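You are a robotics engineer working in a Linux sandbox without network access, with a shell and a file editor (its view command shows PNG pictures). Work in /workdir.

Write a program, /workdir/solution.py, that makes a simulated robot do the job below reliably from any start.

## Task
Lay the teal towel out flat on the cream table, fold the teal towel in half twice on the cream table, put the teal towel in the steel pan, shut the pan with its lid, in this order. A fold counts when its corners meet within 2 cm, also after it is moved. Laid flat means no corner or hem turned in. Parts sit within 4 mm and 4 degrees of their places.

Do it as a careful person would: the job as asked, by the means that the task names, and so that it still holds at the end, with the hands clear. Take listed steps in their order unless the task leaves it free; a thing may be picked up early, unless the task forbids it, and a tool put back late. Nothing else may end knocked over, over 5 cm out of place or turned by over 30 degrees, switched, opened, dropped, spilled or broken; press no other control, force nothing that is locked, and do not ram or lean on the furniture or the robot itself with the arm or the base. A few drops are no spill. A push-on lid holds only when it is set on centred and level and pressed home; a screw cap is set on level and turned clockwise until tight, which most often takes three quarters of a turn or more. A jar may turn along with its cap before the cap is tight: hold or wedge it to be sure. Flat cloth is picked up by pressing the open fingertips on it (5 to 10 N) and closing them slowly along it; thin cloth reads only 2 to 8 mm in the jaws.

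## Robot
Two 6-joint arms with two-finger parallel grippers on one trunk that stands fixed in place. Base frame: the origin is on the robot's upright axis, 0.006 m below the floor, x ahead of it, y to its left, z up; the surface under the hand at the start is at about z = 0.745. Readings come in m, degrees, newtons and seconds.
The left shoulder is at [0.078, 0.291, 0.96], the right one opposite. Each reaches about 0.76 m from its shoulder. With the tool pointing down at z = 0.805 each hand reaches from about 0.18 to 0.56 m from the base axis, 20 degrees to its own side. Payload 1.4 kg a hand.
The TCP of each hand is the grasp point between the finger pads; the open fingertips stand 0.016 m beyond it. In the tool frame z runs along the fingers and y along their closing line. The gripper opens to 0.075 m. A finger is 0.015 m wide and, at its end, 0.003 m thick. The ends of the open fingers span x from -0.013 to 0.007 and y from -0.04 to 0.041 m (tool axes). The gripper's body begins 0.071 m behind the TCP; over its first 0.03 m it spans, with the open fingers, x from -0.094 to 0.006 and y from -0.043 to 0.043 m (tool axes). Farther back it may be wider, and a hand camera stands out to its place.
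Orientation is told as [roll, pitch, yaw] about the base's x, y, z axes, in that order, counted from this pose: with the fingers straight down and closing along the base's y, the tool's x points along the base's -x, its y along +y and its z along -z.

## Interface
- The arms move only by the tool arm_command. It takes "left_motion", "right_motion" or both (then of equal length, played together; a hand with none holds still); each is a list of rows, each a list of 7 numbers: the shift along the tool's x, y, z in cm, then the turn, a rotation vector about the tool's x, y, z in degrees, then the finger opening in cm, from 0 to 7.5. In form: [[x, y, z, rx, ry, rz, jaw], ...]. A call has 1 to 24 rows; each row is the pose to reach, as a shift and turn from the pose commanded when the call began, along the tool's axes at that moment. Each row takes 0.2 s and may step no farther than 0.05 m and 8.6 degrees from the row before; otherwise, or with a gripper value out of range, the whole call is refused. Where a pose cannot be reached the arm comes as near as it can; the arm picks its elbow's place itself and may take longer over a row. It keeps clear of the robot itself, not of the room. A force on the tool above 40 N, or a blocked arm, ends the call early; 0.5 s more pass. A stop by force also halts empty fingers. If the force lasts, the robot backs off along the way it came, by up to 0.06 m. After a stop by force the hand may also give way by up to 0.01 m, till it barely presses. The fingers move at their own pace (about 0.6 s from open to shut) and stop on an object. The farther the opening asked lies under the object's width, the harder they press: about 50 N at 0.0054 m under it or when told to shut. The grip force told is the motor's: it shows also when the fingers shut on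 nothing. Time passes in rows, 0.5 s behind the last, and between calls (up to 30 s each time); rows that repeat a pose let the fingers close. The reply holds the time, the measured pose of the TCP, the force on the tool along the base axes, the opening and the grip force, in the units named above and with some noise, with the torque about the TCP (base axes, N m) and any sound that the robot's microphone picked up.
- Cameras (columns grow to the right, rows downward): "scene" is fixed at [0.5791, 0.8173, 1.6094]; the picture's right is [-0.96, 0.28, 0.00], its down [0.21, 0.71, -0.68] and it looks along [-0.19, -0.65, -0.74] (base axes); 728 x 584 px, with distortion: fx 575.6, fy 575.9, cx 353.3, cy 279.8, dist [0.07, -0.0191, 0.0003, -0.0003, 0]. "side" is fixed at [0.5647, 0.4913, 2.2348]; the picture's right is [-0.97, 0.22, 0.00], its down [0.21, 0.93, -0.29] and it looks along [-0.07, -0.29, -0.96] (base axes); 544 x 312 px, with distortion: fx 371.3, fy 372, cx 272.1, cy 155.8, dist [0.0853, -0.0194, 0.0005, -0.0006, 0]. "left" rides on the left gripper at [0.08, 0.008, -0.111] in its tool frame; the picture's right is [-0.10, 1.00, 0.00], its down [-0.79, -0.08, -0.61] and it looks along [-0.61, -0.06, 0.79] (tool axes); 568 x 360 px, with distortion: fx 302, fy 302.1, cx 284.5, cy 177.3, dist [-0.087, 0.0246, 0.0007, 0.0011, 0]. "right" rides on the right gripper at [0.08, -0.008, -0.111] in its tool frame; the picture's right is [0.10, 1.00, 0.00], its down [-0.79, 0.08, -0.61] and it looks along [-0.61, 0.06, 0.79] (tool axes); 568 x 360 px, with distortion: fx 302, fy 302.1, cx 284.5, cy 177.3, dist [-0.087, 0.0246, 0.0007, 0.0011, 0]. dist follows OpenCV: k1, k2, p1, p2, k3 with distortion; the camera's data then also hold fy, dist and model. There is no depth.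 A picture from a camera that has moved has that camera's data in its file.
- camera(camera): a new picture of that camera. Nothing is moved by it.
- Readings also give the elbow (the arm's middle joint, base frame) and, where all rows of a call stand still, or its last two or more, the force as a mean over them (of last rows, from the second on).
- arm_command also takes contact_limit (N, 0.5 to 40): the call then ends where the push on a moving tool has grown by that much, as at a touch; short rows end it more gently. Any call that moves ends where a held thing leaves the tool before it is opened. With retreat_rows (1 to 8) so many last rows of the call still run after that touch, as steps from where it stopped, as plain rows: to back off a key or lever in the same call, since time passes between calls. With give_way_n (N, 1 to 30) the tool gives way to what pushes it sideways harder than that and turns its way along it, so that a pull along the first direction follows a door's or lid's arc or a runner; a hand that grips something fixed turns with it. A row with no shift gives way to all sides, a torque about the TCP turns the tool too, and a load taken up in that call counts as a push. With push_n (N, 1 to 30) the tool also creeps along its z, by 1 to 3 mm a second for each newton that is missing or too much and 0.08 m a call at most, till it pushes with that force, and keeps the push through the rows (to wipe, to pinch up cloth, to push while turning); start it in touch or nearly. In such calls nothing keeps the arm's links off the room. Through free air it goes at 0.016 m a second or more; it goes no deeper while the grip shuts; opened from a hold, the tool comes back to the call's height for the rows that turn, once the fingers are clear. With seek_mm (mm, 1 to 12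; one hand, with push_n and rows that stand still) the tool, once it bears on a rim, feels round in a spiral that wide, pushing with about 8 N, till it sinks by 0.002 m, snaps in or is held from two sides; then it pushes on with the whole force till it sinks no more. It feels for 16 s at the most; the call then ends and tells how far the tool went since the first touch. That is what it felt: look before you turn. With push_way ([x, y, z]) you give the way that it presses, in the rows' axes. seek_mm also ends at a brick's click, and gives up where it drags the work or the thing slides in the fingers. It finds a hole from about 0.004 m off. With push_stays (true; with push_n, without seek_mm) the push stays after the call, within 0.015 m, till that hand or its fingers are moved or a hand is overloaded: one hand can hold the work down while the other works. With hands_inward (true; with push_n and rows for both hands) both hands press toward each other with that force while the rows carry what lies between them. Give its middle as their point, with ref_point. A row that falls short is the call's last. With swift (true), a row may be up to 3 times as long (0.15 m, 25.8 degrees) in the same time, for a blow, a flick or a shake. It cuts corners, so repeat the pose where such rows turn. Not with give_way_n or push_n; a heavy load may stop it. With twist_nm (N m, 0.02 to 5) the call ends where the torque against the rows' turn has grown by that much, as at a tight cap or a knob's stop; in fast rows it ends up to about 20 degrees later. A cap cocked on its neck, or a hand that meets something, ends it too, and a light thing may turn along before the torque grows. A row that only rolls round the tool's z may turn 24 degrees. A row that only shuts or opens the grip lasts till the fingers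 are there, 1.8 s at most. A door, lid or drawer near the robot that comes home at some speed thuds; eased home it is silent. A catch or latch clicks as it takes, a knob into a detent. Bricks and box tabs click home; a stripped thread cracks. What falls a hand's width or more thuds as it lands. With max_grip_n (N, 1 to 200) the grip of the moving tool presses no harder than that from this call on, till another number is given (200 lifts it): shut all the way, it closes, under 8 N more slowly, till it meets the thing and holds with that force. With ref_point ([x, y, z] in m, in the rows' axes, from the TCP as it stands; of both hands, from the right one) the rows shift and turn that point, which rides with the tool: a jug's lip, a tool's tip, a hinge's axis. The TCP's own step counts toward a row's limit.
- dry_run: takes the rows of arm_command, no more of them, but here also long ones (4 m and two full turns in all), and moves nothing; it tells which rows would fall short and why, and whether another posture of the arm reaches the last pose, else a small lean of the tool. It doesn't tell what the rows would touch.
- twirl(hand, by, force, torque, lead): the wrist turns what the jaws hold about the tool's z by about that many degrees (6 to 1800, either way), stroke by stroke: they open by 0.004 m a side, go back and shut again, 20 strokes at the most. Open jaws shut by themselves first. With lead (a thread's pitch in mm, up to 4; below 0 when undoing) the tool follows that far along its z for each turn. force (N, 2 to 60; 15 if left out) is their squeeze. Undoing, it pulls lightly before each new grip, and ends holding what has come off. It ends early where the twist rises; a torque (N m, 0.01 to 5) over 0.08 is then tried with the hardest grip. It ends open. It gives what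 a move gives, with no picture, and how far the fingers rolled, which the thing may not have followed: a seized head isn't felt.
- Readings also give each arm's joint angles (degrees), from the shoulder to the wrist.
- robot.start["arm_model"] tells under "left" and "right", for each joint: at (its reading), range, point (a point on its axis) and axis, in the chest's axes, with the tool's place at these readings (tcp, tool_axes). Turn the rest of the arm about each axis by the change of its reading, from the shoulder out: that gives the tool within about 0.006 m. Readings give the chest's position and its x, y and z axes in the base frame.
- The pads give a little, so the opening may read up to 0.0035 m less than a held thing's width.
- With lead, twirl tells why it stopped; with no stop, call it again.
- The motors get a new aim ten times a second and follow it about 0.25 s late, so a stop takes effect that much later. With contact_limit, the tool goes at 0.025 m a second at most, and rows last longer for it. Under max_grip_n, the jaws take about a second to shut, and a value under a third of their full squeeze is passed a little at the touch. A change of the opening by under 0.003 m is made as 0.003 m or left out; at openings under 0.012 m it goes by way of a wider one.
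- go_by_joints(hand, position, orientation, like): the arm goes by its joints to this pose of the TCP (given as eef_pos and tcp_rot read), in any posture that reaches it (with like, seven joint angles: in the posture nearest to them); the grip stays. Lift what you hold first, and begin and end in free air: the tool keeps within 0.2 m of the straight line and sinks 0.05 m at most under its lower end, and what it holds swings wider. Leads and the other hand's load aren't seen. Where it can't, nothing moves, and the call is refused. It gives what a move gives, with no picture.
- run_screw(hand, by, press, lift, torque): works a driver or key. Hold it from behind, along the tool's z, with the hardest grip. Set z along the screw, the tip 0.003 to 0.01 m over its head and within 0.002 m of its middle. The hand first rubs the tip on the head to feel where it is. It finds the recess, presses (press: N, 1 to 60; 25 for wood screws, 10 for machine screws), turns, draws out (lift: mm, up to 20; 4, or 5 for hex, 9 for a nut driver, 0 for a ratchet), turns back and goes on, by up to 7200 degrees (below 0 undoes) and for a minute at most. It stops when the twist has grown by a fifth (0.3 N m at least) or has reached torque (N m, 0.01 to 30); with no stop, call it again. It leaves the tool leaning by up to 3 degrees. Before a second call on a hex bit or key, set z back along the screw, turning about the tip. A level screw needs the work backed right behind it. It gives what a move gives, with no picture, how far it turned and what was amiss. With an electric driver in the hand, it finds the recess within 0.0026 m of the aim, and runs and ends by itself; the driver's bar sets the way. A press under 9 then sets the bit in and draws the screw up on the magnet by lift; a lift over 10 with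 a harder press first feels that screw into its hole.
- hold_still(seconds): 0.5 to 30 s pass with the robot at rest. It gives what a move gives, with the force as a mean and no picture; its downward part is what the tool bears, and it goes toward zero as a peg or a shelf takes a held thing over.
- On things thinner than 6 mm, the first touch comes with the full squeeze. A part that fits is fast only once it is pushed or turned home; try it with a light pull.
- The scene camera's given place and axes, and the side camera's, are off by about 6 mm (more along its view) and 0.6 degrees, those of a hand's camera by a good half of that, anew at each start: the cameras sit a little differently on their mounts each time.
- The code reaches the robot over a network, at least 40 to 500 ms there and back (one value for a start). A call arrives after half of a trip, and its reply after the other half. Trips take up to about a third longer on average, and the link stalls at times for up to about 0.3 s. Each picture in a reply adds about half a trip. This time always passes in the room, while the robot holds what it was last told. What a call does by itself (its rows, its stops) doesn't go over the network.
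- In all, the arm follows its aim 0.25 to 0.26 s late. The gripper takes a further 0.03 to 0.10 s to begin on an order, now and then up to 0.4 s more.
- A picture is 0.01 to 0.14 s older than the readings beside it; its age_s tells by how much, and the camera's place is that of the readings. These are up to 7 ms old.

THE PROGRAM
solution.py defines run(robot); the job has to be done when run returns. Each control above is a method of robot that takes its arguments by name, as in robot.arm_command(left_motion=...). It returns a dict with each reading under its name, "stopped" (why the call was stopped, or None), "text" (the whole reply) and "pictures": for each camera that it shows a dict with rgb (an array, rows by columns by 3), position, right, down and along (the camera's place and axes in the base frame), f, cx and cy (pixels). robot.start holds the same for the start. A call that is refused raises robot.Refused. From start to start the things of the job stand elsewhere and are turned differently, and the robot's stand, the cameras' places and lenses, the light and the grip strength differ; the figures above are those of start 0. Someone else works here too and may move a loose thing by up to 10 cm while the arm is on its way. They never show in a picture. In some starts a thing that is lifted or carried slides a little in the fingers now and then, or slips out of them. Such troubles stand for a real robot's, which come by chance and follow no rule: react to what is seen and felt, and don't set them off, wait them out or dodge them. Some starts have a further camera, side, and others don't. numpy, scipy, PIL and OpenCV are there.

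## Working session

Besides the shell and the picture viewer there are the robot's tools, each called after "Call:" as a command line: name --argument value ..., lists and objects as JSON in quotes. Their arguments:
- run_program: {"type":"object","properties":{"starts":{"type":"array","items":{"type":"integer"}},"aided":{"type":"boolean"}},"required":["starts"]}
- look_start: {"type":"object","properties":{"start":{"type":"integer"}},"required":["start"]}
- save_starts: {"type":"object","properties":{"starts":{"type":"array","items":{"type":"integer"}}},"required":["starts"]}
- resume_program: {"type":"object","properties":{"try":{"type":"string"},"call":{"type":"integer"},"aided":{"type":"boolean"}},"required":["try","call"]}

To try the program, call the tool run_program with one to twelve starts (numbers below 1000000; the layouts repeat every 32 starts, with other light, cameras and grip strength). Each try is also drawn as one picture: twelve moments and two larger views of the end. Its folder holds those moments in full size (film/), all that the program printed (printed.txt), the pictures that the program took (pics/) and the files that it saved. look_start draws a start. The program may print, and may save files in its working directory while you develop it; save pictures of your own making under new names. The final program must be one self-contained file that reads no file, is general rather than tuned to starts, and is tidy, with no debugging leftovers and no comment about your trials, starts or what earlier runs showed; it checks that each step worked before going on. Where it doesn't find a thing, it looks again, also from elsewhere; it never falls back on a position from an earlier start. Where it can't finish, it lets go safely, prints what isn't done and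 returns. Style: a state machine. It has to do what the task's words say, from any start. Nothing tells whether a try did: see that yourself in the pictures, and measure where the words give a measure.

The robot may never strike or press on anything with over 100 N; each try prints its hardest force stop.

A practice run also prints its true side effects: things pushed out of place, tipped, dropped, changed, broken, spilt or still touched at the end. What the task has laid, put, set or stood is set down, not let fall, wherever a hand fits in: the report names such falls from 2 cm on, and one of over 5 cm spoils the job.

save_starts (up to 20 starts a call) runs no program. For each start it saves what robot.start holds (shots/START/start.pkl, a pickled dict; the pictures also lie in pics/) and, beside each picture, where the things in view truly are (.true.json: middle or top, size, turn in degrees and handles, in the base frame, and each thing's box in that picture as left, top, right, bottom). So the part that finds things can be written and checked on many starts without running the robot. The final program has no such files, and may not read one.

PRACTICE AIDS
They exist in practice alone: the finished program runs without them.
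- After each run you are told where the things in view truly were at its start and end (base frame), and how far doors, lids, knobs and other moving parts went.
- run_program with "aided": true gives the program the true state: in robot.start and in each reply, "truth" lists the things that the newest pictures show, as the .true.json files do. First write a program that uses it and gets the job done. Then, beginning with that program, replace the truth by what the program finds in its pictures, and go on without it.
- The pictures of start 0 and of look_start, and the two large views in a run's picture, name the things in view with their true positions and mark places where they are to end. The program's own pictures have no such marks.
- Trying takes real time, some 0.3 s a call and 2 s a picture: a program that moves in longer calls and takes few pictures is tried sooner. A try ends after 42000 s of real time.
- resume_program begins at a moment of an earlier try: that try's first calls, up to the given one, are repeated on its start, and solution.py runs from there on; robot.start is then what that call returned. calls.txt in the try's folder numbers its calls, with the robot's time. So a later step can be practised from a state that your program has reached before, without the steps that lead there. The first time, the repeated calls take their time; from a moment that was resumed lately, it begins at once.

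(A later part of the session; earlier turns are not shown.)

```bash
cd /workdir; cat > dev/overview.py <<'E'
import pickle, json, numpy as np, cv2, sys
ims=[]
for s in list(range(20,34))+[41,45,64,73,1000,1001]:
    d=pickle.load(open(f'shots/{s}/start.pkl','rb'))
    t=json.load(open(f'shots/{s}/pics/000_scene.true.json'))['things']
    print(s, 'side' in d['pictures'], d['pictures']['scene']['position'].round(2), d['pictures']['scene']['f'], d['pictures']['scene']['rgb'].shape[:2], end=' ')
    for x in t:
        if x['name']=='steel pan' and 'top' in x: continue
        print('|',x['name'].split()[-1], x.get('centre',x.get('top')), x.get('yaw',''), end=' ')
    print()
    ims.append(cv2.resize(d['pictures']['scene']['rgb'],(364,292),interpolation=cv2.INTER_AREA))
g=np.vstack([np.hstack(ims[i*5:i*5+5]) for i in range(4)])
cv2.imwrite(f'dev/ov2.png',g[...,::-1])
E
python3 dev/overview.py
```

```text
20 True [ 0.2  -0.66  1.68] 647.2 (584, 728) | towel [0.373, 0.063, 0.757]  | table [0.477, 0.082, 0.735] -76.0 | pan [0.567, -0.218, 0.765] -179.0 | lid [0.321, 0.413, 0.755] 166.0 
21 True [ 0.62 -0.67  1.77] 522.3 (584, 728) | towel [0.498, 0.032, 0.767]  | table [0.602, 0.02, 0.745] -93.0 | pan [0.546, -0.378, 0.775] 118.0 | lid [0.534, 0.382, 0.765] 104.0 
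22 True [ 0.37 -0.74  1.72] 640.8 (584, 728) | towel [0.382, -0.055, 0.761]  | table [0.531, -0.041, 0.74] -84.0 | pan [0.553, -0.374, 0.77] 149.0 | lid [0.56, 0.263, 0.76] 95.0 
23 True [ 0.69 -0.64  1.65] 532.4 (584, 728) | towel [0.31, -0.004, 0.767]  | table [0.473, -0.051, 0.745] -90.0 | pan [0.37, -0.416, 0.775] -87.0 | lid [0.46, 0.363, 0.765] 90.0 
24 True [0.77 0.73 2.01] 800.0 (584, 728) | towel [0.437, -0.075, 0.753]  | table [0.542, -0.101, 0.732] -96.0 | pan [0.54, -0.413, 0.762] 85.0 | lid [0.543, 0.237, 0.752] 129.0 
25 True [0.26 0.96 1.74] 453.7 (584, 728) | towel [0.34, 0.313, 0.766]  | table [0.473, 0.337, 0.743] -76.0 | pan [0.468, -0.051, 0.773] -113.0 | lid [0.347, 0.722, 0.763] -178.0 
26 True [0.62 0.71 1.67] 529.7 (584, 728) | towel [0.387, -0.038, 0.754]  | table [0.527, -0.069, 0.732] -89.0 | pan [0.502, -0.488, 0.762] 124.0 | lid [0.529, 0.396, 0.752] -90.0 
27 True [0.74 0.81 1.57] 530.0 (584, 728) | towel [0.54, 0.102, 0.754]  | table [0.622, 0.024, 0.733] -99.0 | pan [0.422, -0.379, 0.763] 180.0 | lid [0.605, 0.461, 0.753] 82.0 
28 True [ 0.62 -0.95  1.4 ] 572.5 (584, 728) | towel [0.503, -0.155, 0.762]  | table [0.54, -0.094, 0.738] -77.0 | pan [0.465, -0.462, 0.768] -168.0 | lid [0.396, 0.231, 0.758] -32.0 
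29 True [ 0.67 -0.53  1.7 ] 553.7 (584, 728) | towel [0.509, 0.091, 0.753]  | table [0.614, 0.103, 0.731] -80.0 | pan [0.573, -0.267, 0.761] -167.0 | lid [0.424, 0.417, 0.751] -79.0 
30 True [ 0.76 -0.46  1.82] 500.3 (584, 728) | towel [0.418, 0.011, 0.766]  | table [0.489, 0.008, 0.746] -82.0 | pan [0.514, -0.405, 0.776] 2.0 | lid [0.4, 0.404, 0.766] -43.0 
31 True [0.66 0.5  1.79] 579.7 (584, 728) | towel [0.463, -0.028, 0.762]  | table [0.491, -0.037, 0.739] -93.0 | pan [0.441, -0.39, 0.769] 159.0 | lid [0.499, 0.315, 0.759] 145.0 
32 True [ 0.68 -0.81  1.46] 561.7 (584, 728) | towel [0.398, 0.083, 0.753]  | table [0.495, 0.028, 0.73] -91.0 | pan [0.46, -0.304, 0.76] 117.0 | lid [0.406, 0.351, 0.75] -9.0 
33 True [0.41 0.73 1.77] 505.0 (584, 728) | towel [0.364, 0.027, 0.769]  | table [0.472, 0.017, 0.748] -96.0 | pan [0.435, -0.306, 0.778] -156.0 | lid [0.51, 0.393, 0.768] 53.0 
41 True [0.62 0.74 1.74] 542.4 (584, 728) | towel [0.384, 0.045, 0.77]  | table [0.485, 0.07, 0.747] -93.0 | pan [0.456, -0.321, 0.777] -111.0 | lid [0.413, 0.456, 0.767] 174.0 
45 True [0.86 0.53 1.57] 685.0 (584, 728) | towel [0.403, -0.096, 0.771]  | table [0.46, -0.186, 0.749] -103.0 | pan [0.393, -0.519, 0.779] 102.0 | lid [0.473, 0.18, 0.769] -21.0 
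64 True [ 0.59 -0.82  1.49] 562.8 (584, 728) | towel [0.398, 0.083, 0.762]  | table [0.495, 0.028, 0.739] -91.0 | pan [0.46, -0.304, 0.769] 117.0 | lid [0.406, 0.351, 0.759] -9.0 
73 True [0.9  0.51 2.05] 688.3 (584, 728) | towel [0.303, -0.24, 0.761]  | table [0.392, -0.294, 0.739] -138.0 | pan [0.095, -0.549, 0.769] -156.0 | lid [0.614, 0.031, 0.759] 129.0 
1000 True [0.65 1.1  2.26] 800.0 (584, 728) | towel [0.359, 0.004, 0.759]  | table [0.524, 0.01, 0.737] -84.0 | pan [0.532, -0.296, 0.767] 1.0 | lid [0.536, 0.352, 0.757] 111.0 
1001 True [0.72 1.25 1.65] 800.0 (584, 728) | towel [0.384, 0.044, 0.765]  | table [0.485, 0.07, 0.743] -93.0 | pan [0.456, -0.321, 0.773] -111.0 | lid [0.413, 0.456, 0.763] 174.0 
```

View /workdir/dev/ov2.png

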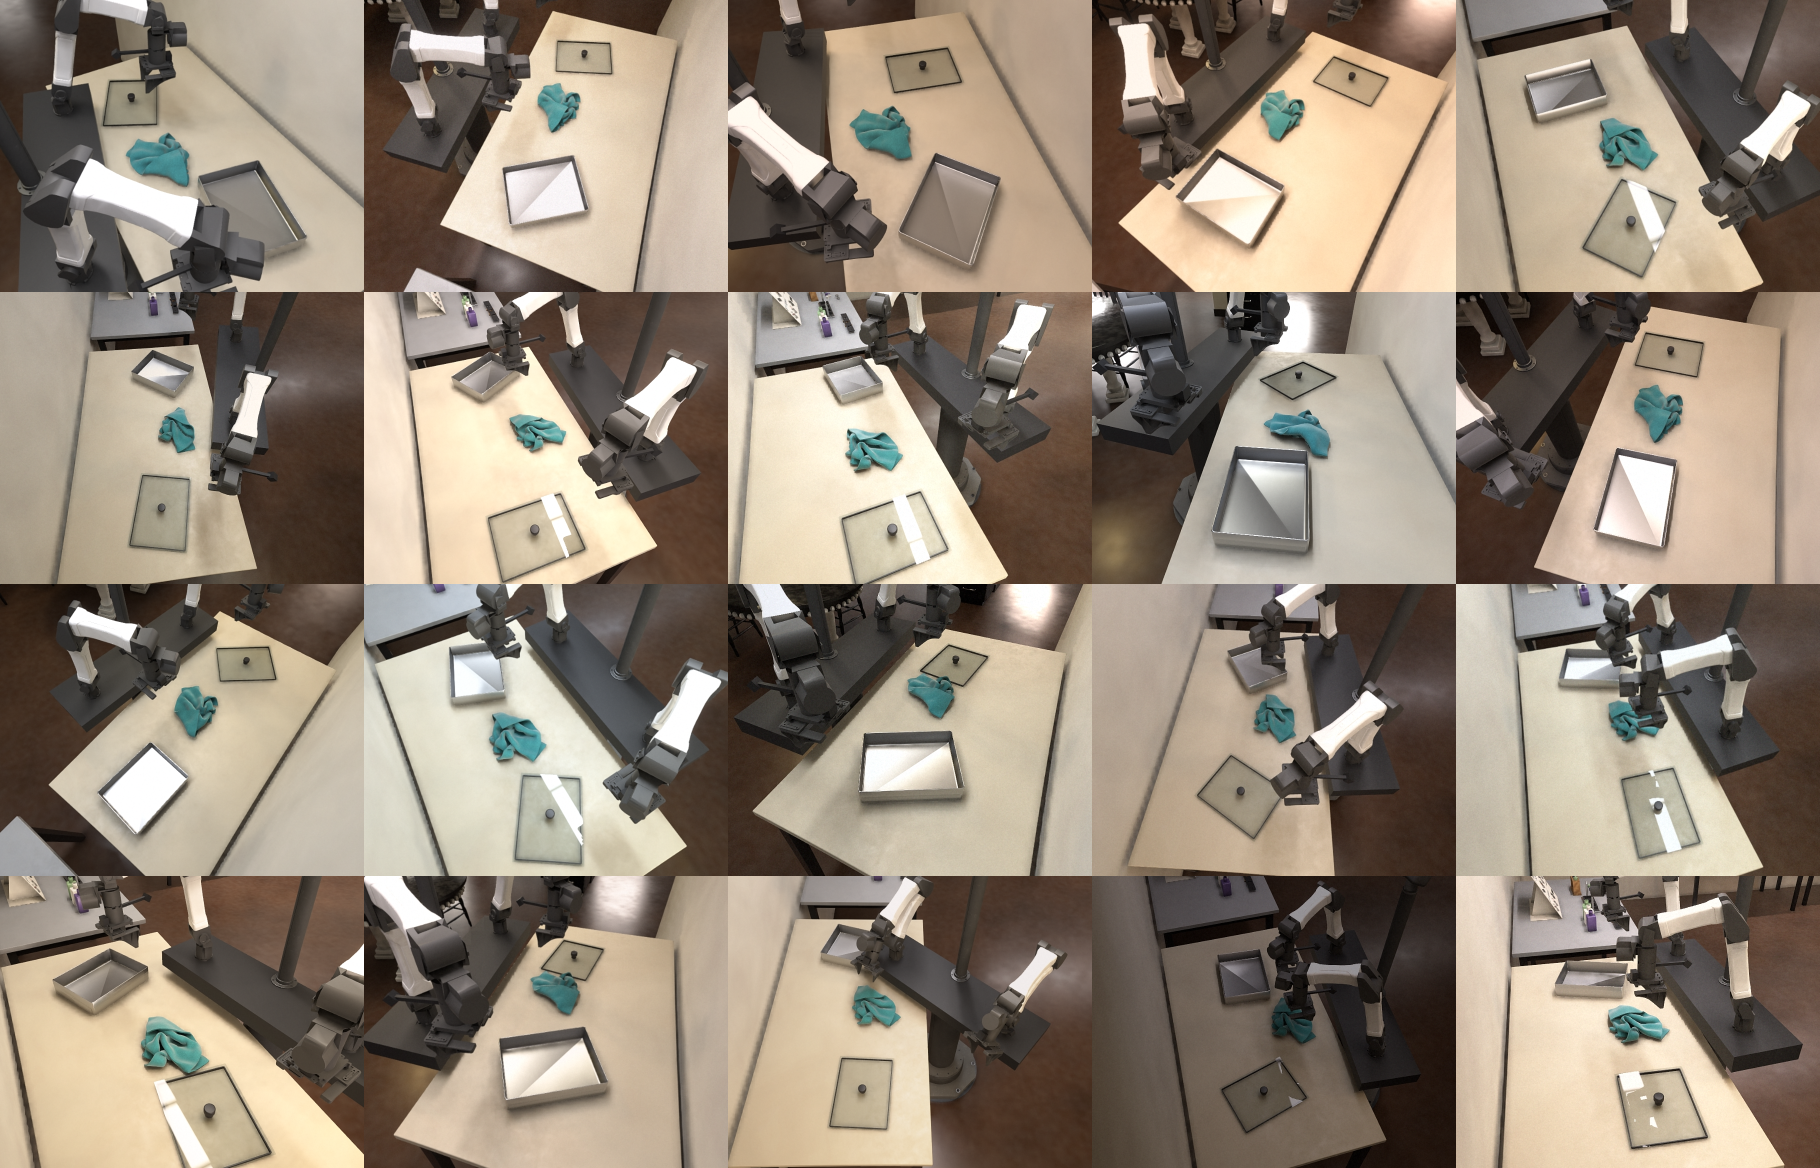

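```bash
cd /workdir; cat > dev/kin.py <<'E'
import numpy as np, pickle
from scipy.spatial.transform import Rotation as Rot
class Arm:
    def __init__(s, m, chest, axes):
        idx=[0,1,3,4,5,6]
        A=np.array(axes).T
        s.at=np.array(m['at'])[idx]; s.rng=np.array(m['range'])[idx]
        s.pt=np.array(m['point'])[idx]@A.T+chest; s.ax=np.array(m['axis'])[idx]@A.T
        s.ax/=np.linalg.norm(s.ax,axis=1)[:,None]
        s.tcp=A@np.array(m['tcp'])+chest; s.R=A@np.array(m['tool_axes']).T
    def fk(s,q,full=False):
        R=np.eye(3);t=np.zeros(3);P=[];X=[]
        for i in range(6):
            P.append(R@s.pt[i]+t);X.append(R@s.ax[i])
            Ri=Rot.from_rotvec(s.ax[i]*np.radians(q[i]-s.at[i])).as_matrix()
            t=t+R@(s.pt[i]-Ri@s.pt[i]);R=R@Ri
        if full: return R@s.tcp+t,R@s.R,np.array(P),np.array(X)
        return R@s.tcp+t,R@s.R
if __name__=='__main__':
    np.set_printoptions(precision=4,suppress=True)
    for st in (0,1,5):
        d=pickle.load(open(f'shots/{st}/start.pkl','rb'))
        print(d['chest position'],d['chest axes'])
        for h in('left','right'):
            a=Arm(d['arm_model'][h],np.array(d['chest position']),d['chest axes'])
            p,R,P,X=a.fk([0,0,90,0,90,0],True)
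            if st==0: print(h,p,'\n',R,'\n',np.hstack([P,X]))
            else: print(h,p)
E
python3 dev/kin.py
python3 - <<'E'
import json,numpy as np
np.set_printoptions(precision=3,suppress=True,linewidth=200)
for s in list(range(32)):
    t=json.load(open(f'/workdir/shots/{s}/pics/000_scene.true.json'))['things']
    tw=t[0];tb=t[1];a=np.radians(tb['yaw']+90);R=np.array([[np.cos(a),np.sin(a),0],[-np.sin(a),np.cos(a),0],[0,0,1]])
    c=np.array(tw['centre']);c[2]=tb['top'][2]
    print(s,((np.array(tw['own_corners'])-c)@R.T*1000).round().astype(int).tolist(), [((np.array(x['centre'])-tb['top'])@R.T*100).round()[:2].astype(int).tolist() for x in (t[0],t[3],t[4])])
E
```

```text
[-0.0, 0.0002, 0.9601] [[1.0, 0.0004, 0.0], [-0.0004, 1.0, 0.0], [0.0, 0.0, 1.0]]
left [0.5652 0.3005 1.2401] 
 [[ 0.     -0.0005  1.    ]
 [-0.      1.      0.0005]
 [-1.     -0.      0.    ]] 
 [[ 0.0599  0.3002  0.9192  0.      0.     -1.    ]
 [ 0.0799  0.3003  0.9601 -0.0004  1.      0.    ]
 [ 0.0799  0.3002  1.2241 -0.0004  1.     -0.    ]
 [ 0.3248  0.3003  1.2841 -0.0004  1.     -0.    ]
 [ 0.3988  0.3004  1.3237 -0.     -0.      1.    ]
 [ 0.4341  0.3004  1.2842 -1.     -0.0005 -0.    ]]
right [ 0.5654 -0.2996  1.2402] 
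 [[ 0.0001 -0.0004  1.    ]
 [-0.      1.      0.0004]
 [-1.     -0.      0.0002]] 
 [[ 0.0601 -0.2998  0.9192  0.      0.      1.    ]
 [ 0.0801 -0.2997  0.9601 -0.0004  1.      0.    ]
 [ 0.0801 -0.2998  1.2241 -0.0004  1.      0.    ]
 [ 0.3251 -0.2996  1.2841 -0.0004  1.     -0.    ]
 [ 0.3991 -0.2997  1.3236  0.0001  0.     -1.    ]
 [ 0.4344 -0.2996  1.2842  1.      0.0004  0.0002]]
[-0.0001, 0.0001, 0.9601] [[1.0, 0.0, 0.0], [0.0, 1.0, 0.0], [0.0, 0.0, 1.0]]
left [0.5652 0.3002 1.2401]
right [ 0.5652 -0.3     1.2401]
[0.0, -0.0, 0.96] [[1.0, 0.0, 0.0], [0.0, 1.0, 0.0], [0.0, 0.0, 1.0]]
left [0.5654 0.3001 1.2399]
right [ 0.5653 -0.3     1.2399]
0 [[48, 92, 5], [40, -73, 3], [82, -14, 36], [-144, 51, 3]] [[-10, 5], [-3, -33], [-9, 32]]
1 [[89, 65, 5], [-1, -61, 2], [28, -17, 62], [-115, 92, 3]] [[-11, 0], [0, -33], [0, 38]]
2 [[100, 32, 4], [-17, -80, 2], [43, -48, 50], [-74, 133, 3]] [[-8, 4], [-18, -32], [-6, 44]]
3 [[78, 70, 5], [5, -84, 3], [76, -37, 17], [-123, 88, 3]] [[-17, 2], [-4, -30], [-14, 35]]
4 [[89, 65, 6], [12, -78, 2], [21, -18, 72], [-111, 97, 2]] [[-5, -1], [-9, -33], [-15, 36]]
5 [[85, 68, 5], [13, -80, 3], [45, -19, 58], [-115, 91, 3]] [[-10, 1], [-7, -32], [0, 34]]
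6 [[95, 58, 6], [23, -77, 12], [23, -21, 64], [-106, 99, 3]] [[-9, -1], [-10, -44], [-1, 45]]
7 [[87, 66, 6], [3, -75, 3], [3, -8, 64], [-117, 94, 3]] [[-8, -4], [2, -34], [-13, 36]]
8 [[95, 43, 4], [-14, -83, 3], [60, -52, 26], [-94, 117, 3]] [[-16, 1], [-2, -31], [5, 34]]
9 [[56, 87, 3], [35, -77, 3], [75, -14, 36], [-142, 55, 3]] [[-10, -3], [-1, -39], [-9, 38]]
10 [[91, 56, 4], [-6, -84, 3], [67, -44, 24], [-105, 110, 3]] [[-10, -3], [-12, -44], [-1, 36]]
11 [[77, 76, 6], [24, -82, 3], [65, -30, 43], [-126, 76, 3]] [[-8, 0], [-1, -33], [-5, 34]]
12 [[90, 63, 7], [13, -81, 3], [29, -18, 67], [-113, 95, 3]] [[-15, 0], [-1, -34], [-9, 35]]
13 [[98, 45, 6], [10, -74, 11], [51, -39, 49], [-93, 117, 3]] [[-8, 7], [1, -34], [-7, 36]]
14 [[85, 67, 6], [13, -81, 3], [45, -20, 59], [-114, 92, 3]] [[-10, 1], [1, -36], [-6, 34]]
15 [[92, 61, 6], [24, -69, 12], [25, -26, 58], [-106, 105, 3]] [[-3, 2], [1, -31], [-12, 35]]
16 [[98, 26, 4], [-30, -77, 2], [52, -66, 19], [-66, 135, 3]] [[-8, -1], [-13, -32], [0, 45]]
17 [[93, 51, 6], [10, -72, 10], [59, -40, 37], [-101, 114, 3]] [[-4, 3], [0, -36], [4, 37]]
18 [[96, 58, 6], [21, -76, 12], [27, -19, 60], [-104, 101, 3]] [[-14, 6], [-2, -37], [-11, 34]]
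19 [[69, 83, 6], [35, -78, 3], [55, -19, 49], [-132, 65, 3]] [[-5, -1], [-6, -38], [-10, 37]]
20 [[86, 67, 5], [14, -81, 2], [46, -20, 58], [-114, 92, 3]] [[-11, 1], [1, -31], [-7, 36]]
21 [[85, 68, 5], [14, -80, 3], [46, -20, 59], [-115, 91, 3]] [[-10, 1], [-4, -40], [-9, 36]]
22 [[65, 84, 3], [31, -78, 2], [52, -20, 56], [-132, 71, 3]] [[-15, 0], [-1, -33], [6, 30]]
23 [[65, 83, 4], [30, -79, 3], [56, -17, 53], [-134, 67, 3]] [[-16, 5], [-10, -36], [-1, 41]]
24 [[85, 70, 7], [29, -68, 12], [43, -19, 43], [-118, 88, 3]] [[-11, 1], [3, -31], [-3, 34]]
25 [[98, 32, 4], [-26, -84, 3], [57, -71, 18], [-78, 128, 3]] [[-13, 1], [-10, -38], [-3, 40]]
26 [[53, 90, 4], [39, -72, 3], [67, -9, 50], [-145, 48, 3]] [[-14, 3], [-3, -42], [1, 46]]
27 [[76, 81, 6], [26, -75, 3], [24, -10, 66], [-128, 73, 3]] [[-9, 6], [-13, -43], [-9, 43]]
28 [[46, 90, 4], [36, -73, 3], [85, -7, 18], [-145, 48, 3]] [[-5, -5], [-16, -34], [-7, 35]]
29 [[85, 67, 5], [14, -81, 3], [46, -20, 58], [-114, 92, 3]] [[-11, 1], [-10, -36], [-13, 34]]
30 [[64, 90, 5], [19, -69, 2], [19, -14, 65], [-138, 62, 3]] [[-7, 1], [-3, -41], [-3, 40]]
31 [[95, 58, 6], [22, -78, 12], [26, -21, 63], [-106, 98, 3]] [[-3, 1], [-3, -36], [-1, 35]]
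```

```bash
cd /workdir; python3 - <<'E'
import json,numpy as np,pickle,cv2
ims=[]
for s in [0,1,2,4,5,8,12,15]:
    d=pickle.load(open(f'shots/{s}/start.pkl','rb'))
    t=json.load(open(f'/workdir/shots/{s}/pics/000_scene.true.json'))['things'][0]
    l,u,r,b=t['box'];cx,cy=(l+r)//2,(u+b)//2
    ims.append(cv2.resize(d['pictures']['scene']['rgb'][cy-80:cy+80,cx-80:cx+80],(400,400),interpolation=cv2.INTER_CUBIC))
cv2.imwrite('dev/t.png',np.vstack([np.hstack(ims[:4]),np.hstack(ims[4:])])[...,::-1])
E
```

```text
(no output)
```

View /workdir/dev/t.png

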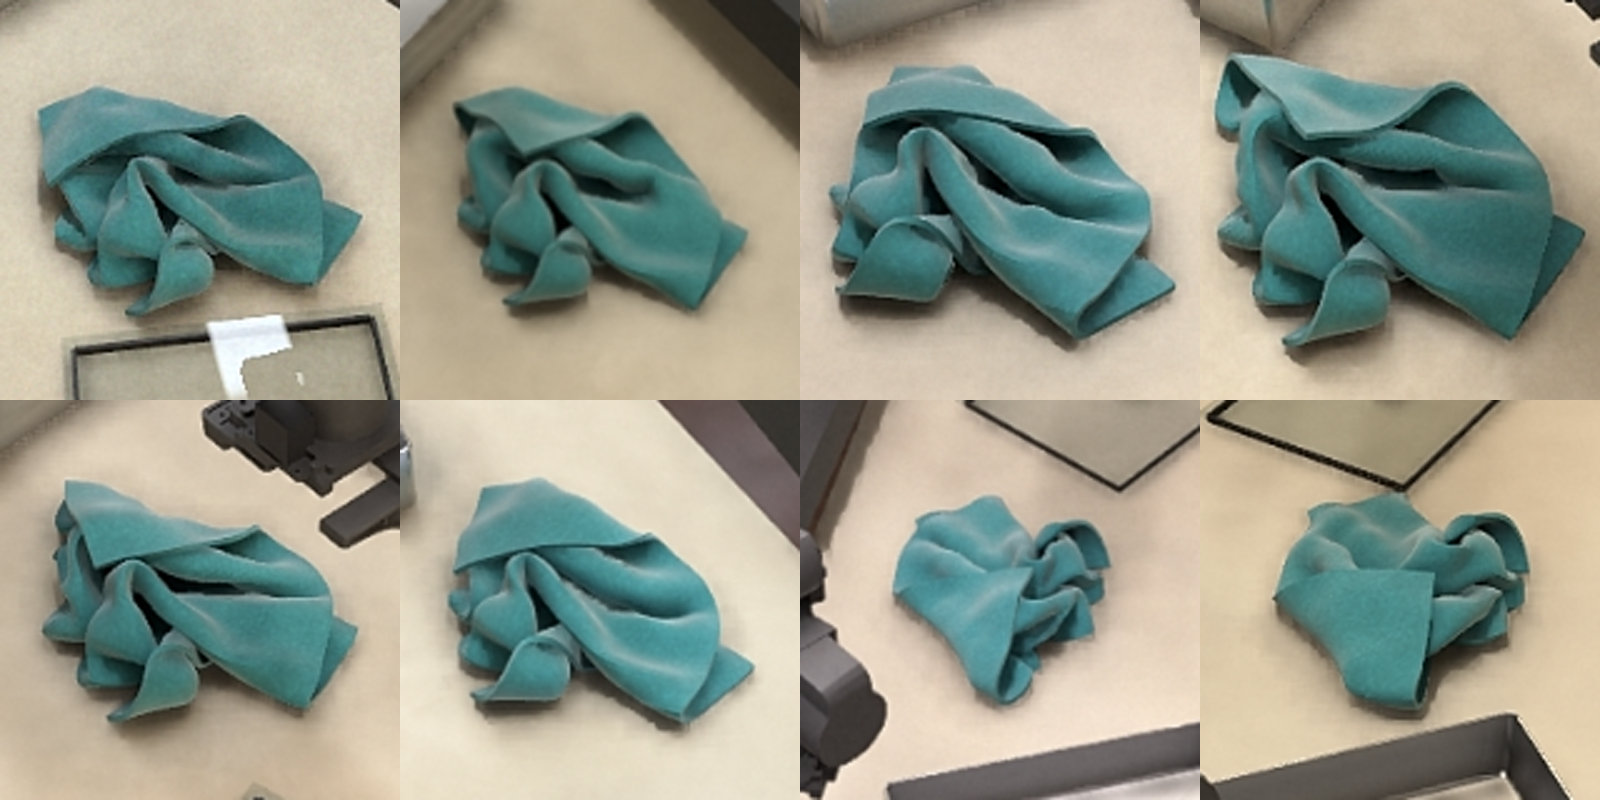

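```bash
cd /workdir; cat > dev/base0.py <<'E'
import numpy as np, pickle, time
from scipy.spatial.transform import Rotation as Rot
np.set_printoptions(precision=4,suppress=True,linewidth=200)
DOWN=np.diag([-1.,1,-1])
def rpy(a): return Rot.from_euler('xyz',a,degrees=True).as_matrix()@DOWN
def torpy(R): return Rot.from_matrix(R@DOWN).as_euler('xyz',degrees=True)
class B:
    def __init__(s,robot):
        s.r=robot;s.last=robot.start;s.cmd={};s.jaw={}
        for h in('left','right'): s.sync(h); s.jaw[h]=s.last[h+'_opening'] if s.last[h+'_gripper_force']<5 else 0
    def pose(s,h): return np.array(s.last[h+'_eef_pos']),rpy(s.last[h+'_tcp_rot'])
    def sync(s,h): s.cmd[h]=s.pose(h)
    def move(s,goals,step=0.04,turn=8,hold=0,tag='',**kw):
        n=1;G={}
        for h,g in goals.items():
            p0,R0=s.cmd[h];p=p0 if g[0] is None else np.array(g[0]);R=R0 if g[1] is None else g[1];j=s.jaw[h] if g[2] is None else g[2]
            rv=Rot.from_matrix(R0.T@R).as_rotvec(degrees=True);G[h]=(p0,R0,p,rv,s.jaw[h],min(j,.075))
            n=max(n,int(np.ceil(np.linalg.norm(p-p0)/step)),int(np.ceil(np.linalg.norm(rv)/turn)),kw.get('n',1))
        kw.pop('n',0)
        fr=[min(1,(i+1)/n) for i in range(n+hold)]
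        while fr:
            ch,fr=fr[:24],fr[24:];a={}
            for h,(p0,R0,p,rv,j0,j) in G.items():
                pc,Rc=s.cmd[h];rows=[]
                for f in ch:
                    pp=p0+f*(p-p0);RR=R0@Rot.from_rotvec(rv*f,degrees=True).as_matrix()
                    rows.append([*(100*Rc.T@(pp-pc)),*Rot.from_matrix(Rc.T@RR).as_rotvec(degrees=True),min(7.5,100*(j0+f*(j-j0)))])
                a[h+'_motion']=[[float(x) for x in r] for r in rows];s.cmd[h]=(pp,RR);s.jaw[h]=j0+f*(j-j0)
            t0=time.time();s.last=s.r.arm_command(**a,**kw)
            for h in G:
                p,R=s.pose(h);L=s.last
                print(f"{tag} t={L['t']} real={time.time()-t0:.1f} {h} p={p} err={(p-s.cmd[h][0])*1000} rerr={Rot.from_matrix(R@s.cmd[h][1].T).as_rotvec(degrees=True).round(1)} F={L[h+'_wrist_force']} o={L[h+'_opening']} g={L[h+'_gripper_force']} st={L['stopped']} pics={list(L['pictures'])}")
            if s.last['stopped']:
                print(s.last['text'][:300])
                for h in G:s.sync(h)
                break
        return s.last
    def look(s,c='scene'):
        t0=time.time();r=s.r.camera(camera=c);print('cam',c,round(time.time()-t0,1),r.get('t'))
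        for x in r.get('truth',{}).get('things',[]) if isinstance(r.get('truth'),dict) else r.get('truth',[]):
            if 'towel' in x['name']: s.tw=x;print(x)
        return r
E
cat dev/base0.py > solution.py; cat >> solution.py <<'E'
def run(robot):
    b=B(robot);print([x for x in dir(robot) if x[0]!='_'])
    r=b.look();print(r.keys());print(r['text'])
    b.move({'left':([.3,.3,.95],rpy([0,0,0]),.04),'right':([.3,-.3,.95],rpy([0,0,0]),.04)})
    print(b.last.keys());print(b.last['text'])
    print(robot.dry_run(left_motion=[[0,0,0,0,0,0,4],[-20,0,10,0,0,0,4],[-40,0,10,0,0,0,4]]))
    C=np.array(b.tw['own_corners']);zt=.737
    c=C[3]+[0.01,-0.01,0]
    b.move({'left':([c[0],c[1],zt+.06],rpy([0,0,-30]),.04)},tag='above')
    b.look('left')
    b.move({'left':([c[0],c[1],zt-.0],None,None)},contact_limit=8,step=.005,tag='down')
    b.look('left');b.look()
    b.move({'left':(None,None,0)},n=8,push_n=6,tag='close');print(b.last['text']);b.sync('left')
    b.look('left')
    b.move({'left':([.33,.1,zt+.2],None,None)},tag='lift')
    b.look('left');b.look()
    b.move({'left':([.4,.0,zt+.55],rpy([0,-60,-40]),None)},tag='lift')
    b.look('left');b.look();b.look('right');b.look()
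E
```

```text
(no output)
```

Call:
run_program --starts '[1]' --aided true

```text
start 1: the program ran to its end; ended at 21 s after 18 calls; force stops 0; side effects: face towel is still touched; picture: runs/003_start1/film.png
truly, at the start (base frame, m): teal towel middle [0.364, 0.027, 0.758], its own corners [[0.459, 0.082, 0.742], [0.357, -0.034, 0.739], [0.39, 0.007, 0.799], [0.259, 0.131, 0.74]], 28% lying open; cream table top [0.472, 0.017, 0.737], turned -96.0 degrees; steel pan top [0.435, -0.306, 0.741], turned -156.0 degrees; steel pan middle [0.435, -0.306, 0.767], turned -156.0 degrees; clear pan lid middle [0.51, 0.393, 0.757], turned 53.0 degrees
truly, at the end (base frame, m): teal towel middle [0.41, -0.013, 1.104], its own corners [[0.447, 0.059, 1.018], [0.338, -0.035, 0.908], [0.371, 0.029, 1.014], [0.393, 0.017, 1.196]], 13% lying open; cream table top [0.472, 0.017, 0.737], turned -96.0 degrees; steel pan top [0.435, -0.306, 0.741], turned -156.0 degrees; steel pan middle [0.435, -0.306, 0.767], turned -156.0 degrees; clear pan lid middle [0.51, 0.393, 0.757], turned 53.0 degrees
corners': [[0.263, 0.009, 0.762], [0.389, -0.106, 0.753], [0.459, 0.082, 0.741], [0.324, 0.166, 0.74]], 'top_z': 0.802, 'own_corners': [[0.459, 0.082, 0.741], [0.357, -0.034, 0.739], [0.384, 0.01, 0.795], [0.254, 0.128, 0.748]], 'lies_open': 0.27}
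lift t=16.7 real=5.2 left p=[0.329  0.1005 0.925 ] err=[ -1.    0.5 -12. ] rerr=[-0.1 -0.1  0.2] F=[-4.9, 1.7, -1.3] o=0.006 g=18.5 st=None pics=[]
cam left 0.9 None
{'name': 'teal towel', 'centre': [0.376, 0.044, 0.809], 'corners': [[0.315, 0.112, 0.903], [0.334, -0.072, 0.764], [0.446, -0.008, 0.747], [0.444, 0.12, 0.748]], 'top_z': 0.936, 'own_corners': [[0.455, 0.107, 0.742], [0.357, -0.004, 0.739], [0.398, -0.018, 0.831], [0.315, 0.112, 0.903]], 'lies_open': 0.18}
cam scene 1.3 None
{'name': 'teal towel', 'centre': [0.376, 0.044, 0.809], 'corners': [[0.315, 0.112, 0.903], [0.333, -0.072, 0.765], [0.446, -0.008, 0.747], [0.443, 0.121, 0.749]], 'top_z': 0.936, 'own_corners': [[0.454, 0.108, 0.744], [0.357, -0.004, 0.739], [0.396, -0.019, 0.833], [0.315, 0.112, 0.903]], 'lies_open': 0.18}
lift t=19.8 real=7.1 left p=[0.3902 0.0202 1.2247] err=[ -9.8  20.2 -62.3] rerr=[4.8 7.4 2.1] F=[-1.0, 1.3, -2.5] o=0.0046 g=52.0 st=None pics=[]
cam left 0.7 None
{'name': 'teal towel', 'centre': [0.413, -0.007, 1.105], 'corners': [[0.324, 0.006, 0.942], [0.379, -0.063, 0.948], [0.47, -0.057, 1.034], [0.447, 0.066, 1.021]], 'top_z': 1.256, 'own_corners': [[0.447, 0.066, 1.021], [0.347, -0.017, 0.906], [0.376, 0.04, 1.015], [0.393, 0.017, 1.196]], 'lies_open': 0.13}
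cam scene 1.1 None
{'name': 'teal towel', 'centre': [0.417, -0.014, 1.104], 'corners': [[0.358, 0.019, 0.96], [0.394, -0.082, 0.952], [0.472, -0.066, 1.036], [0.458, 0.057, 1.02]], 'top_z': 1.256, 'own_corners': [[0.458, 0.057, 1.02], [0.376, -0.034, 0.904], [0.378, 0.029, 1.013], [0.393, 0.017, 1.196]], 'lies_open': 0.12}
cam right 0.8 None
{'name': 'teal towel', 'centre': [0.415, -0.021, 1.105], 'corners': [[0.38, 0.024, 1.011], [0.385, -0.104, 0.959], [0.449, -0.096, 1.025], [0.464, 0.045, 1.018]], 'top_z': 1.256, 'own_corners': [[0.464, 0.045, 1.018], [0.369, -0.061, 0.907], [0.38, 0.024, 1.011], [0.393, 0.017, 1.196]], 'lies_open': 0.12}
cam scene 0.9 None
{'name': 'teal towel', 'centre': [0.411, -0.018, 1.105], 'corners': [[0.328, -0.023, 0.94], [0.346, -0.081, 0.932], [0.451, -0.091, 1.023], [0.453, 0.051, 1.017]], 'top_z': 1.256, 'own_corners': [[0.453, 0.051, 1.017], [0.341, -0.055, 0.909], [0.374, 0.025, 1.012], [0.393, 0.017, 1.196]], 'lies_open': 0.13}
```

```bash
cd /workdir; ls runs/* runs/003_start1/pics; cat runs/003_start1/calls.txt | cut -c1-150| head -5; cut -c1-400 runs/003_start1/printed.txt | head -90
```

```text
runs/003_start1:
calls.txt
film
film.png
pics
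printed.txt
solution.py

runs/003_start1/pics:
000_left.json
000_left.png
000_right.json
000_right.png
000_scene.json
000_scene.png
000_side.json
000_side.png
001_scene.json
001_scene.png
005_left.json
005_left.png
008_left.json
008_left.png
009_scene.json
009_scene.png
012_left.json
012_left.png
014_left.json
014_left.png
015_scene.json
015_scene.png
017_left.json
017_left.png
018_scene.json
018_scene.png
019_right.json
019_right.png
020_scene.json
020_scene.png
1 0.1 s camera
2 1.8 s arm_command
3 1.9 s dry_run
4 3.7 s arm_command
5 3.9 s camera
['Refused', 'start']
cam scene 0.8 None
{'name': 'teal towel', 'centre': [0.364, 0.027, 0.758], 'corners': [[0.261, 0.008, 0.749], [0.392, -0.107, 0.749], [0.459, 0.082, 0.742], [0.34, 0.17, 0.74]], 'top_z': 0.802, 'own_corners': [[0.459, 0.082, 0.742], [0.357, -0.034, 0.739], [0.39, 0.007, 0.799], [0.259, 0.131, 0.74]], 'lies_open': 0.28}
dict_keys(['stopped', 'text', 'taken', 'truth', 'pictures'])
taken
 t=1.8 real=1.0 left p=[0.2975 0.3006 0.9525] err=[-2.5  0.6  2.5] rerr=[-0.  -0.2 -0.1] F=[-3.3, 0.2, -0.9] o=0.04 g=0.1 st=None pics=[]
 t=1.8 real=1.0 right p=[ 0.299  -0.2992  0.9495] err=[-1.   0.8 -0.5] rerr=[-0.1  0.2 -0.1] F=[1.6, 0.0, 0.8] o=0.04 g=0.1 st=None pics=[]
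dict_keys(['stopped', 'text', 't', 'left_eef_pos', 'left_tcp_rot', 'left_wrist_force', 'left_torque', 'left_opening', 'left_gripper_force', 'left_joint angles', 'left_elbow', 'right_eef_pos', 'right_tcp_rot', 'right_wrist_force', 'right_torque', 'right_opening', 'right_gripper_force', 'right_joint angles', 'right_elbow', "left joints allow a turn about the tool's z of", "right joints allow a turn 
t: 1.8
left_eef_pos: [0.2975, 0.3006, 0.9525]
left_tcp_rot: [0.0, -0.2, -0.1]
left_wrist_force: [-3.3, 0.2, -0.9]
left_torque: [-0.03, -0.04, -0.07]
left_opening: 0.04
left_gripper_force: 0.1
left_joint angles: [-0.1, 2.2, 0.0, 108.6, 69.0, 90.0, -0.2]
left_elbow: [0.09, 0.3, 1.2239]
right_eef_pos: [0.299, -0.2992, 0.9495]
right_tcp_rot: [-0.1, 0.2, -0.1]
right_wrist_force: [1.6, 0.0, 0.8]
right_torque: [0.04, 0.05, -0.07]
right_opening: 0.04
right_gripper_force: 0.1
right_joint angles: [0.2, 3.0, 0.0, 108.5, 68.7, 90.1, 0.4]
right_elbow: [0.0941, -0.3001, 1.2241]
left joints allow a turn about the tool's z of: [120.0, -120.0]
right joints allow a turn about the tool's z of: [120.0, -120.0]
chest position: [-0.0001, 0.0001, 0.9601]
chest axes: [[1.0, -0.0001, 0.0], [0.0001, 1.0, 0.0], [0.0, 0.0, 1.0]]
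{'stopped': None, 'text': 'left hand would fall short: row 3 (row 3: joint 4 at its end (1 is at the shoulder); short by 0.163 m and 0.0 degrees; no clear posture reaches the last pose from here)', 'left hand would fall short': 'row 3 (row 3: joint 4 at its end (1 is at the shoulder); short by 0.163 m and 0.0 degrees; no clear posture reaches the last pose from here)', 'truth': [{'name': 'teal tow
above t=3.7 real=1.1 left p=[0.2654 0.1213 0.8004] err=[-3.6  0.3  3.4] rerr=[0.1 0.2 0.1] F=[-1.8, 2.2, 0.5] o=0.04 g=0.0 st=None pics=[]
cam left 0.5 None
{'name': 'teal towel', 'centre': [0.364, 0.027, 0.758], 'corners': [[0.261, 0.008, 0.749], [0.392, -0.107, 0.749], [0.459, 0.082, 0.742], [0.34, 0.17, 0.74]], 'top_z': 0.802, 'own_corners': [[0.459, 0.082, 0.742], [0.357, -0.034, 0.739], [0.39, 0.007, 0.799], [0.259, 0.131, 0.74]], 'lies_open': 0.28}
down t=6.9 real=4.4 left p=[0.2688 0.119  0.7583] err=[-0.2 -2.  21.3] rerr=[0.  0.1 0. ] F=[2.0, -2.3, -0.2] o=0.04 g=0.0 st=stopped in row 12 (left hand): the force on the tool changed by as much as was asked; the commanded pose now lies on the row's line, as far along as the tool got pics=[]
t: 6.9
left_eef_pos: [0.2688, 0.119, 0.7583]
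left_tcp_rot: [0.0, 0.1, -30.0]
left_wrist_force: [2.0, -2.3, -0.2]
left_torque: [0.05, 0.0, -0.01]
left_opening: 0.04
left_gripper_force: 0.0
left_joint angles: [39.4, 30.3, 0.0, 122.0, 27.7, 90.0, 9.4]
left_elbow: [0.1779, 0.2029, 1.1881]
right_eef_pos:
cam left 0.9 None
{'name': 'teal towel', 'centre': [0.364, 0.027, 0.757], 'corners': [[0.26, 0.008, 0.749], [0.392, -0.107, 0.749], [0.459, 0.082, 0.742], [0.34, 0.171, 0.74]], 'top_z': 0.802, 'own_corners': [[0.459, 0.082, 0.742], [0.357, -0.034, 0.739], [0.39, 0.007, 0.798], [0.258, 0.13, 0.74]], 'lies_open': 0.28}
cam scene 1.1 None
{'name': 'teal towel', 'centre': [0.364, 0.027, 0.757], 'corners': [[0.26, 0.008, 0.749], [0.392, -0.107, 0.749], [0.459, 0.082, 0.742], [0.34, 0.171, 0.74]], 'top_z': 0.802, 'own_corners': [[0.459, 0.082, 0.742], [0.357, -0.034, 0.739], [0.39, 0.007, 0.798], [0.258, 0.13, 0.74]], 'lies_open': 0.28}
close t=14.9 real=21.6 left p=[0.2703 0.1211 0.7563] err=[ 1.5  2.1 -2. ] rerr=[ 0.3 -0.2 -0.3] F=[0.0, 0.9, 8.6] o=0.0062 g=20.1 st=None pics=[]
t: 14.9
left_eef_pos: [0.2703, 0.1211, 0.7563]
left_tcp_rot: [0.4, 0.1, -30.3]
left_wrist_force: [0.0, 0.9, 8.6]
left_mean force: [-0.73, 0.33, 8.49]
left_torque: [0.05, -0.03, -0.02]
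left_opening: 0.0062
left_gripper_force: 20.1
left_joint angles: [39.2, 30.7, 0.0, 122.0, 27.4, 90.4, 8.9]
left_elbow: [0.18, 0.202, 1.1871]
right_eef_pos: [0.2987, -0.2992, 0.9496]
right_tcp_rot: [-0.2, 0.3, -0.1]
right_wrist_force: [0.2, 0.5, 0.4]
right_mean force: [0.1, 0.0, 0.06]
right_torque: [0.02, 0.0, -0.02]
right_opening: 0.04
right_gripper_force: 0.0
right_joint angles: [0.2, 3.0, 0.0, 108.5, 68.8, 90.2, 0.4]
right_elbow: [0.0941, -0.3001, 1.2241]
left joints allow a turn about the tool's z of: [130.0, -110.0]
chest position: [-0.0002, 0.0001, 0.9601]
chest axes: [[1.0, 0.0, 0.0001], [0.0, 1.0, 0.0], [-0.0001, 0.0, 1.0]]
cam left 1.0 None
{'name': 'teal towel', 'centre': [0.362, 0.029, 0.757], 'corners': [[0.263, 0.009, 0.762], [0.389, -0.106, 0.753], [0.459, 0.082, 0.741], [0.324, 0.166, 0.74]], 'top_z': 0.802, 'own_corners': [[0.459, 0.082, 0.741], [0.357, -0.034, 0.739], [0.384, 0.01, 0.795], [0.254, 0.128, 0.748]], 'lies_open': 0.27}
lift t=16.7 real=5.2 left p=[0.329  0.1005 0.925 ] err=[ -1.    0.5 -12. ] rerr=[-0.1 -0.1  0.2] F=[-4.9, 1.7, -1.3] o=0.006 g=18.5 st=None pics=[]
cam left 0.9 None
{'name': 'teal towel', 'centre': [0.376, 0.044, 0.809], 'corners': [[0.315, 0.112, 0.903], [0.334, -0.072, 0.764], [0.446, -0.008, 0.747], [0.444, 0.12, 0.748]], 'top_z': 0.936, 'own_corners': [[0.455, 0.107, 0.742], [0.357, -0.004, 0.739], [0.398, -0.018, 0.831], [0.315, 0.112, 0.903]], 'lies_open': 0.18}
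cam scene 1.3 None
{'name': 'teal towel', 'centre': [0.376, 0.044, 0.809], 'corners': [[0.315, 0.112, 0.903], [0.333, -0.072, 0.765], [0.446, -0.008, 0.747], [0.443, 0.121, 0.749]], 'top_z': 0.936, 'own_corners': [[0.454, 0.108, 0.744], [0.357, -0.004, 0.739], [0.396, -0.019, 0.833], [0.315, 0.112, 0.903]], 'lies_open': 0.18}
lift t=19.8 real=7.1 left p=[0.3902 0.0202 1.2247] err=[ -9.8  20.2 -62.3] rerr=[4.8 7.4 2.1] F=[-1.0, 1.3, -2.5] o=0.0046 g=52.0 st=None pics=[]
cam left 0.7 None
{'name': 'teal towel', 'centre': [0.413, -0.007, 1.105], 'corners': [[0.324, 0.006, 0.942], [0.379, -0.063, 0.948], [0.47, -0.057, 1.034], [0.447, 0.066, 1.021]], 'top_z': 1.256, 'own_corners': [[0.447, 0.066, 1.021], [0.347, -0.017, 0.906], [0.376, 0.04, 1.015], [0.393, 0.017, 1.196]], 'lies_open': 0.13}
cam scene 1.1 None
{'name': 'teal towel', 'centre': [0.417, -0.014, 1.104], 'corners': [[0.358, 0.019, 0.96], [0.394, -0.082, 0.952], [0.472, -0.066, 1.036], [0.458, 0.057, 1.02]], 'top_z': 1.256, 'own_corners': [[0.458, 0.057, 1.02], [0.376, -0.034, 0.904], [0.378, 0.029, 1.013], [0.393, 0.017, 1.196]], 'lies_open': 0.12}
cam right 0.8 None
{'name': 'teal towel', 'centre': [0.415, -0.021, 1.105], 'corners': [[0.38, 0.024, 1.011], [0.385, -0.104, 0.959], [0.449, -0.096, 1.025], [0.464, 0.045, 1.018]], 'top_z': 1.256, 'own_corners': [[0.464, 0.045, 1.018], [0.369, -0.061, 0.907], [0.38, 0.024, 1.011], [0.393, 0.017, 1.196]], 'lies_open': 0.12}
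cam scene 0.9 None
{'name': 'teal towel', 'centre': [0.411, -0.018, 1.105], 'corners': [[0.328, -0.023, 0.94], [0.346, -0.081, 0.932], [0.451, -0.091, 1.023], [0.453, 0.051, 1.017]], 'top_z': 1.256, 'own_corners': [[0.453, 0.051, 1.017], [0.341, -0.055, 0.909], [0.374, 0.025, 1.012], [0.393, 0.017, 1.196]], 'lies_open': 0.13}
```

View /workdir/runs/003_start1/film.png

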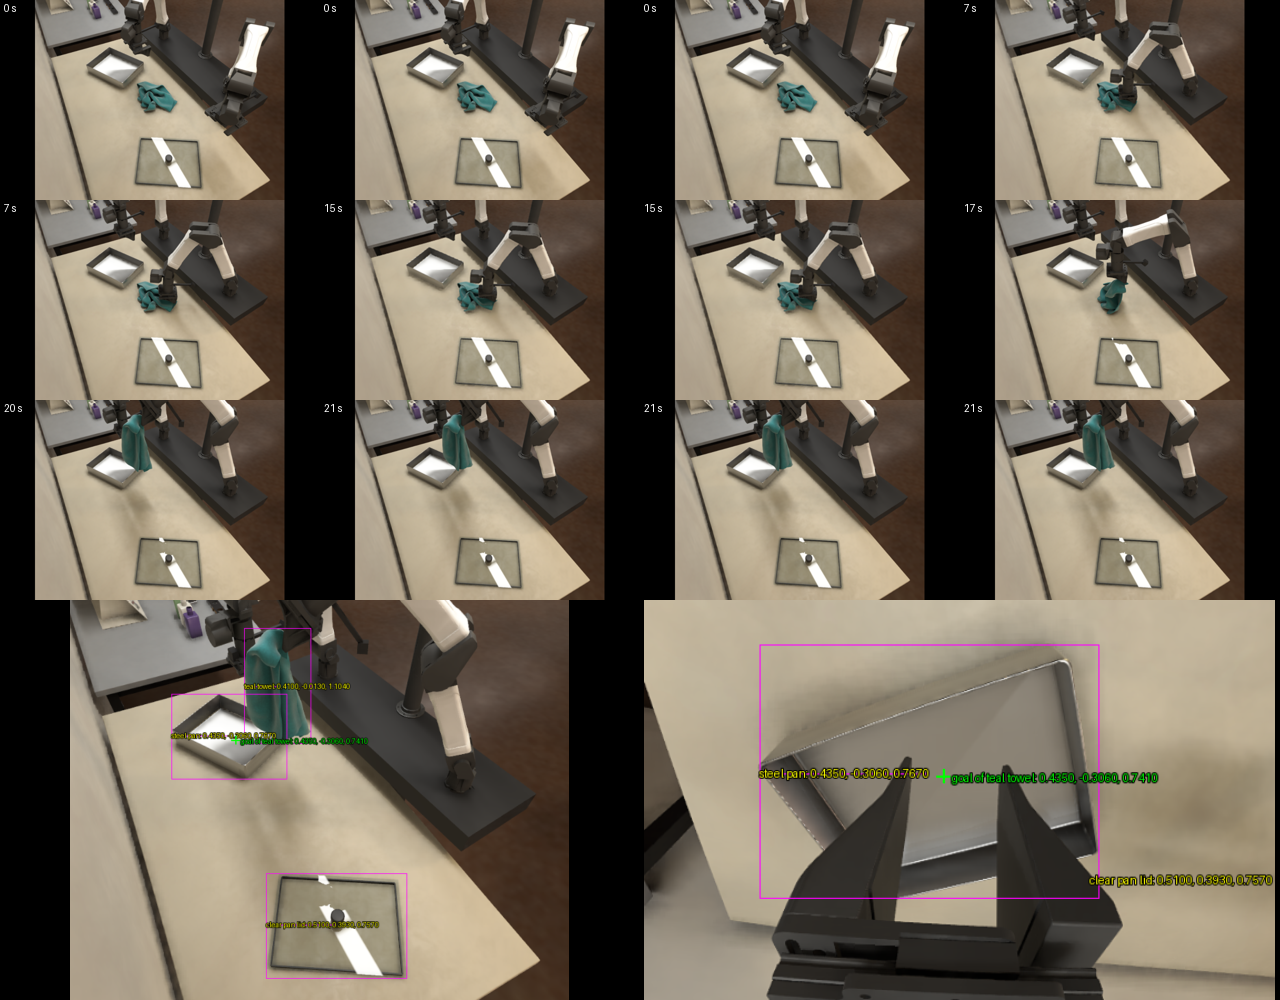

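```bash
cd /workdir; cat > dev/mont.py <<'E'
import sys,glob,cv2,numpy as np,os
def mont(files,out,cols=4,w=480):
    ims=[]
    for f in files:
        im=cv2.imread(f) if isinstance(f,str) else f[1]
        name=os.path.basename(f) if isinstance(f,str) else f[0]
        h=int(w*0.8);s=min(w/im.shape[1],h/im.shape[0])
        im=cv2.resize(im,None,fx=s,fy=s,interpolation=cv2.INTER_AREA if s<1 else cv2.INTER_CUBIC)[:h,:w]
        ims.append((im,name))
    H=max(i.shape[0] for i,_ in ims);W=max(i.shape[1] for i,_ in ims);T=[]
    for im,name in ims:
        c=np.zeros((H,W,3),np.uint8);c[:im.shape[0],:im.shape[1]]=im
        cv2.putText(c,name[:-4] if name.endswith(('.png','.jpg')) else name,(3,14),0,.5,(0,0,255),1,cv2.LINE_AA);T.append(c)
    while len(T)%cols:T.append(T[0]*0)
    cv2.imwrite(out,np.vstack([np.hstack(T[i:i+cols]) for i in range(0,len(T),cols)]))
if __name__=='__main__':
    mont(sys.argv[3:],'/workdir/dev/t.png',int(sys.argv[1]),int(sys.argv[2]))
E
cd runs/003_start1/pics; python3 /workdir/dev/mont.py 3 568 005_left.png 008_left.png 012_left.png 014_left.png 017_left.png 019_right.png
```

```text
(no output)
```

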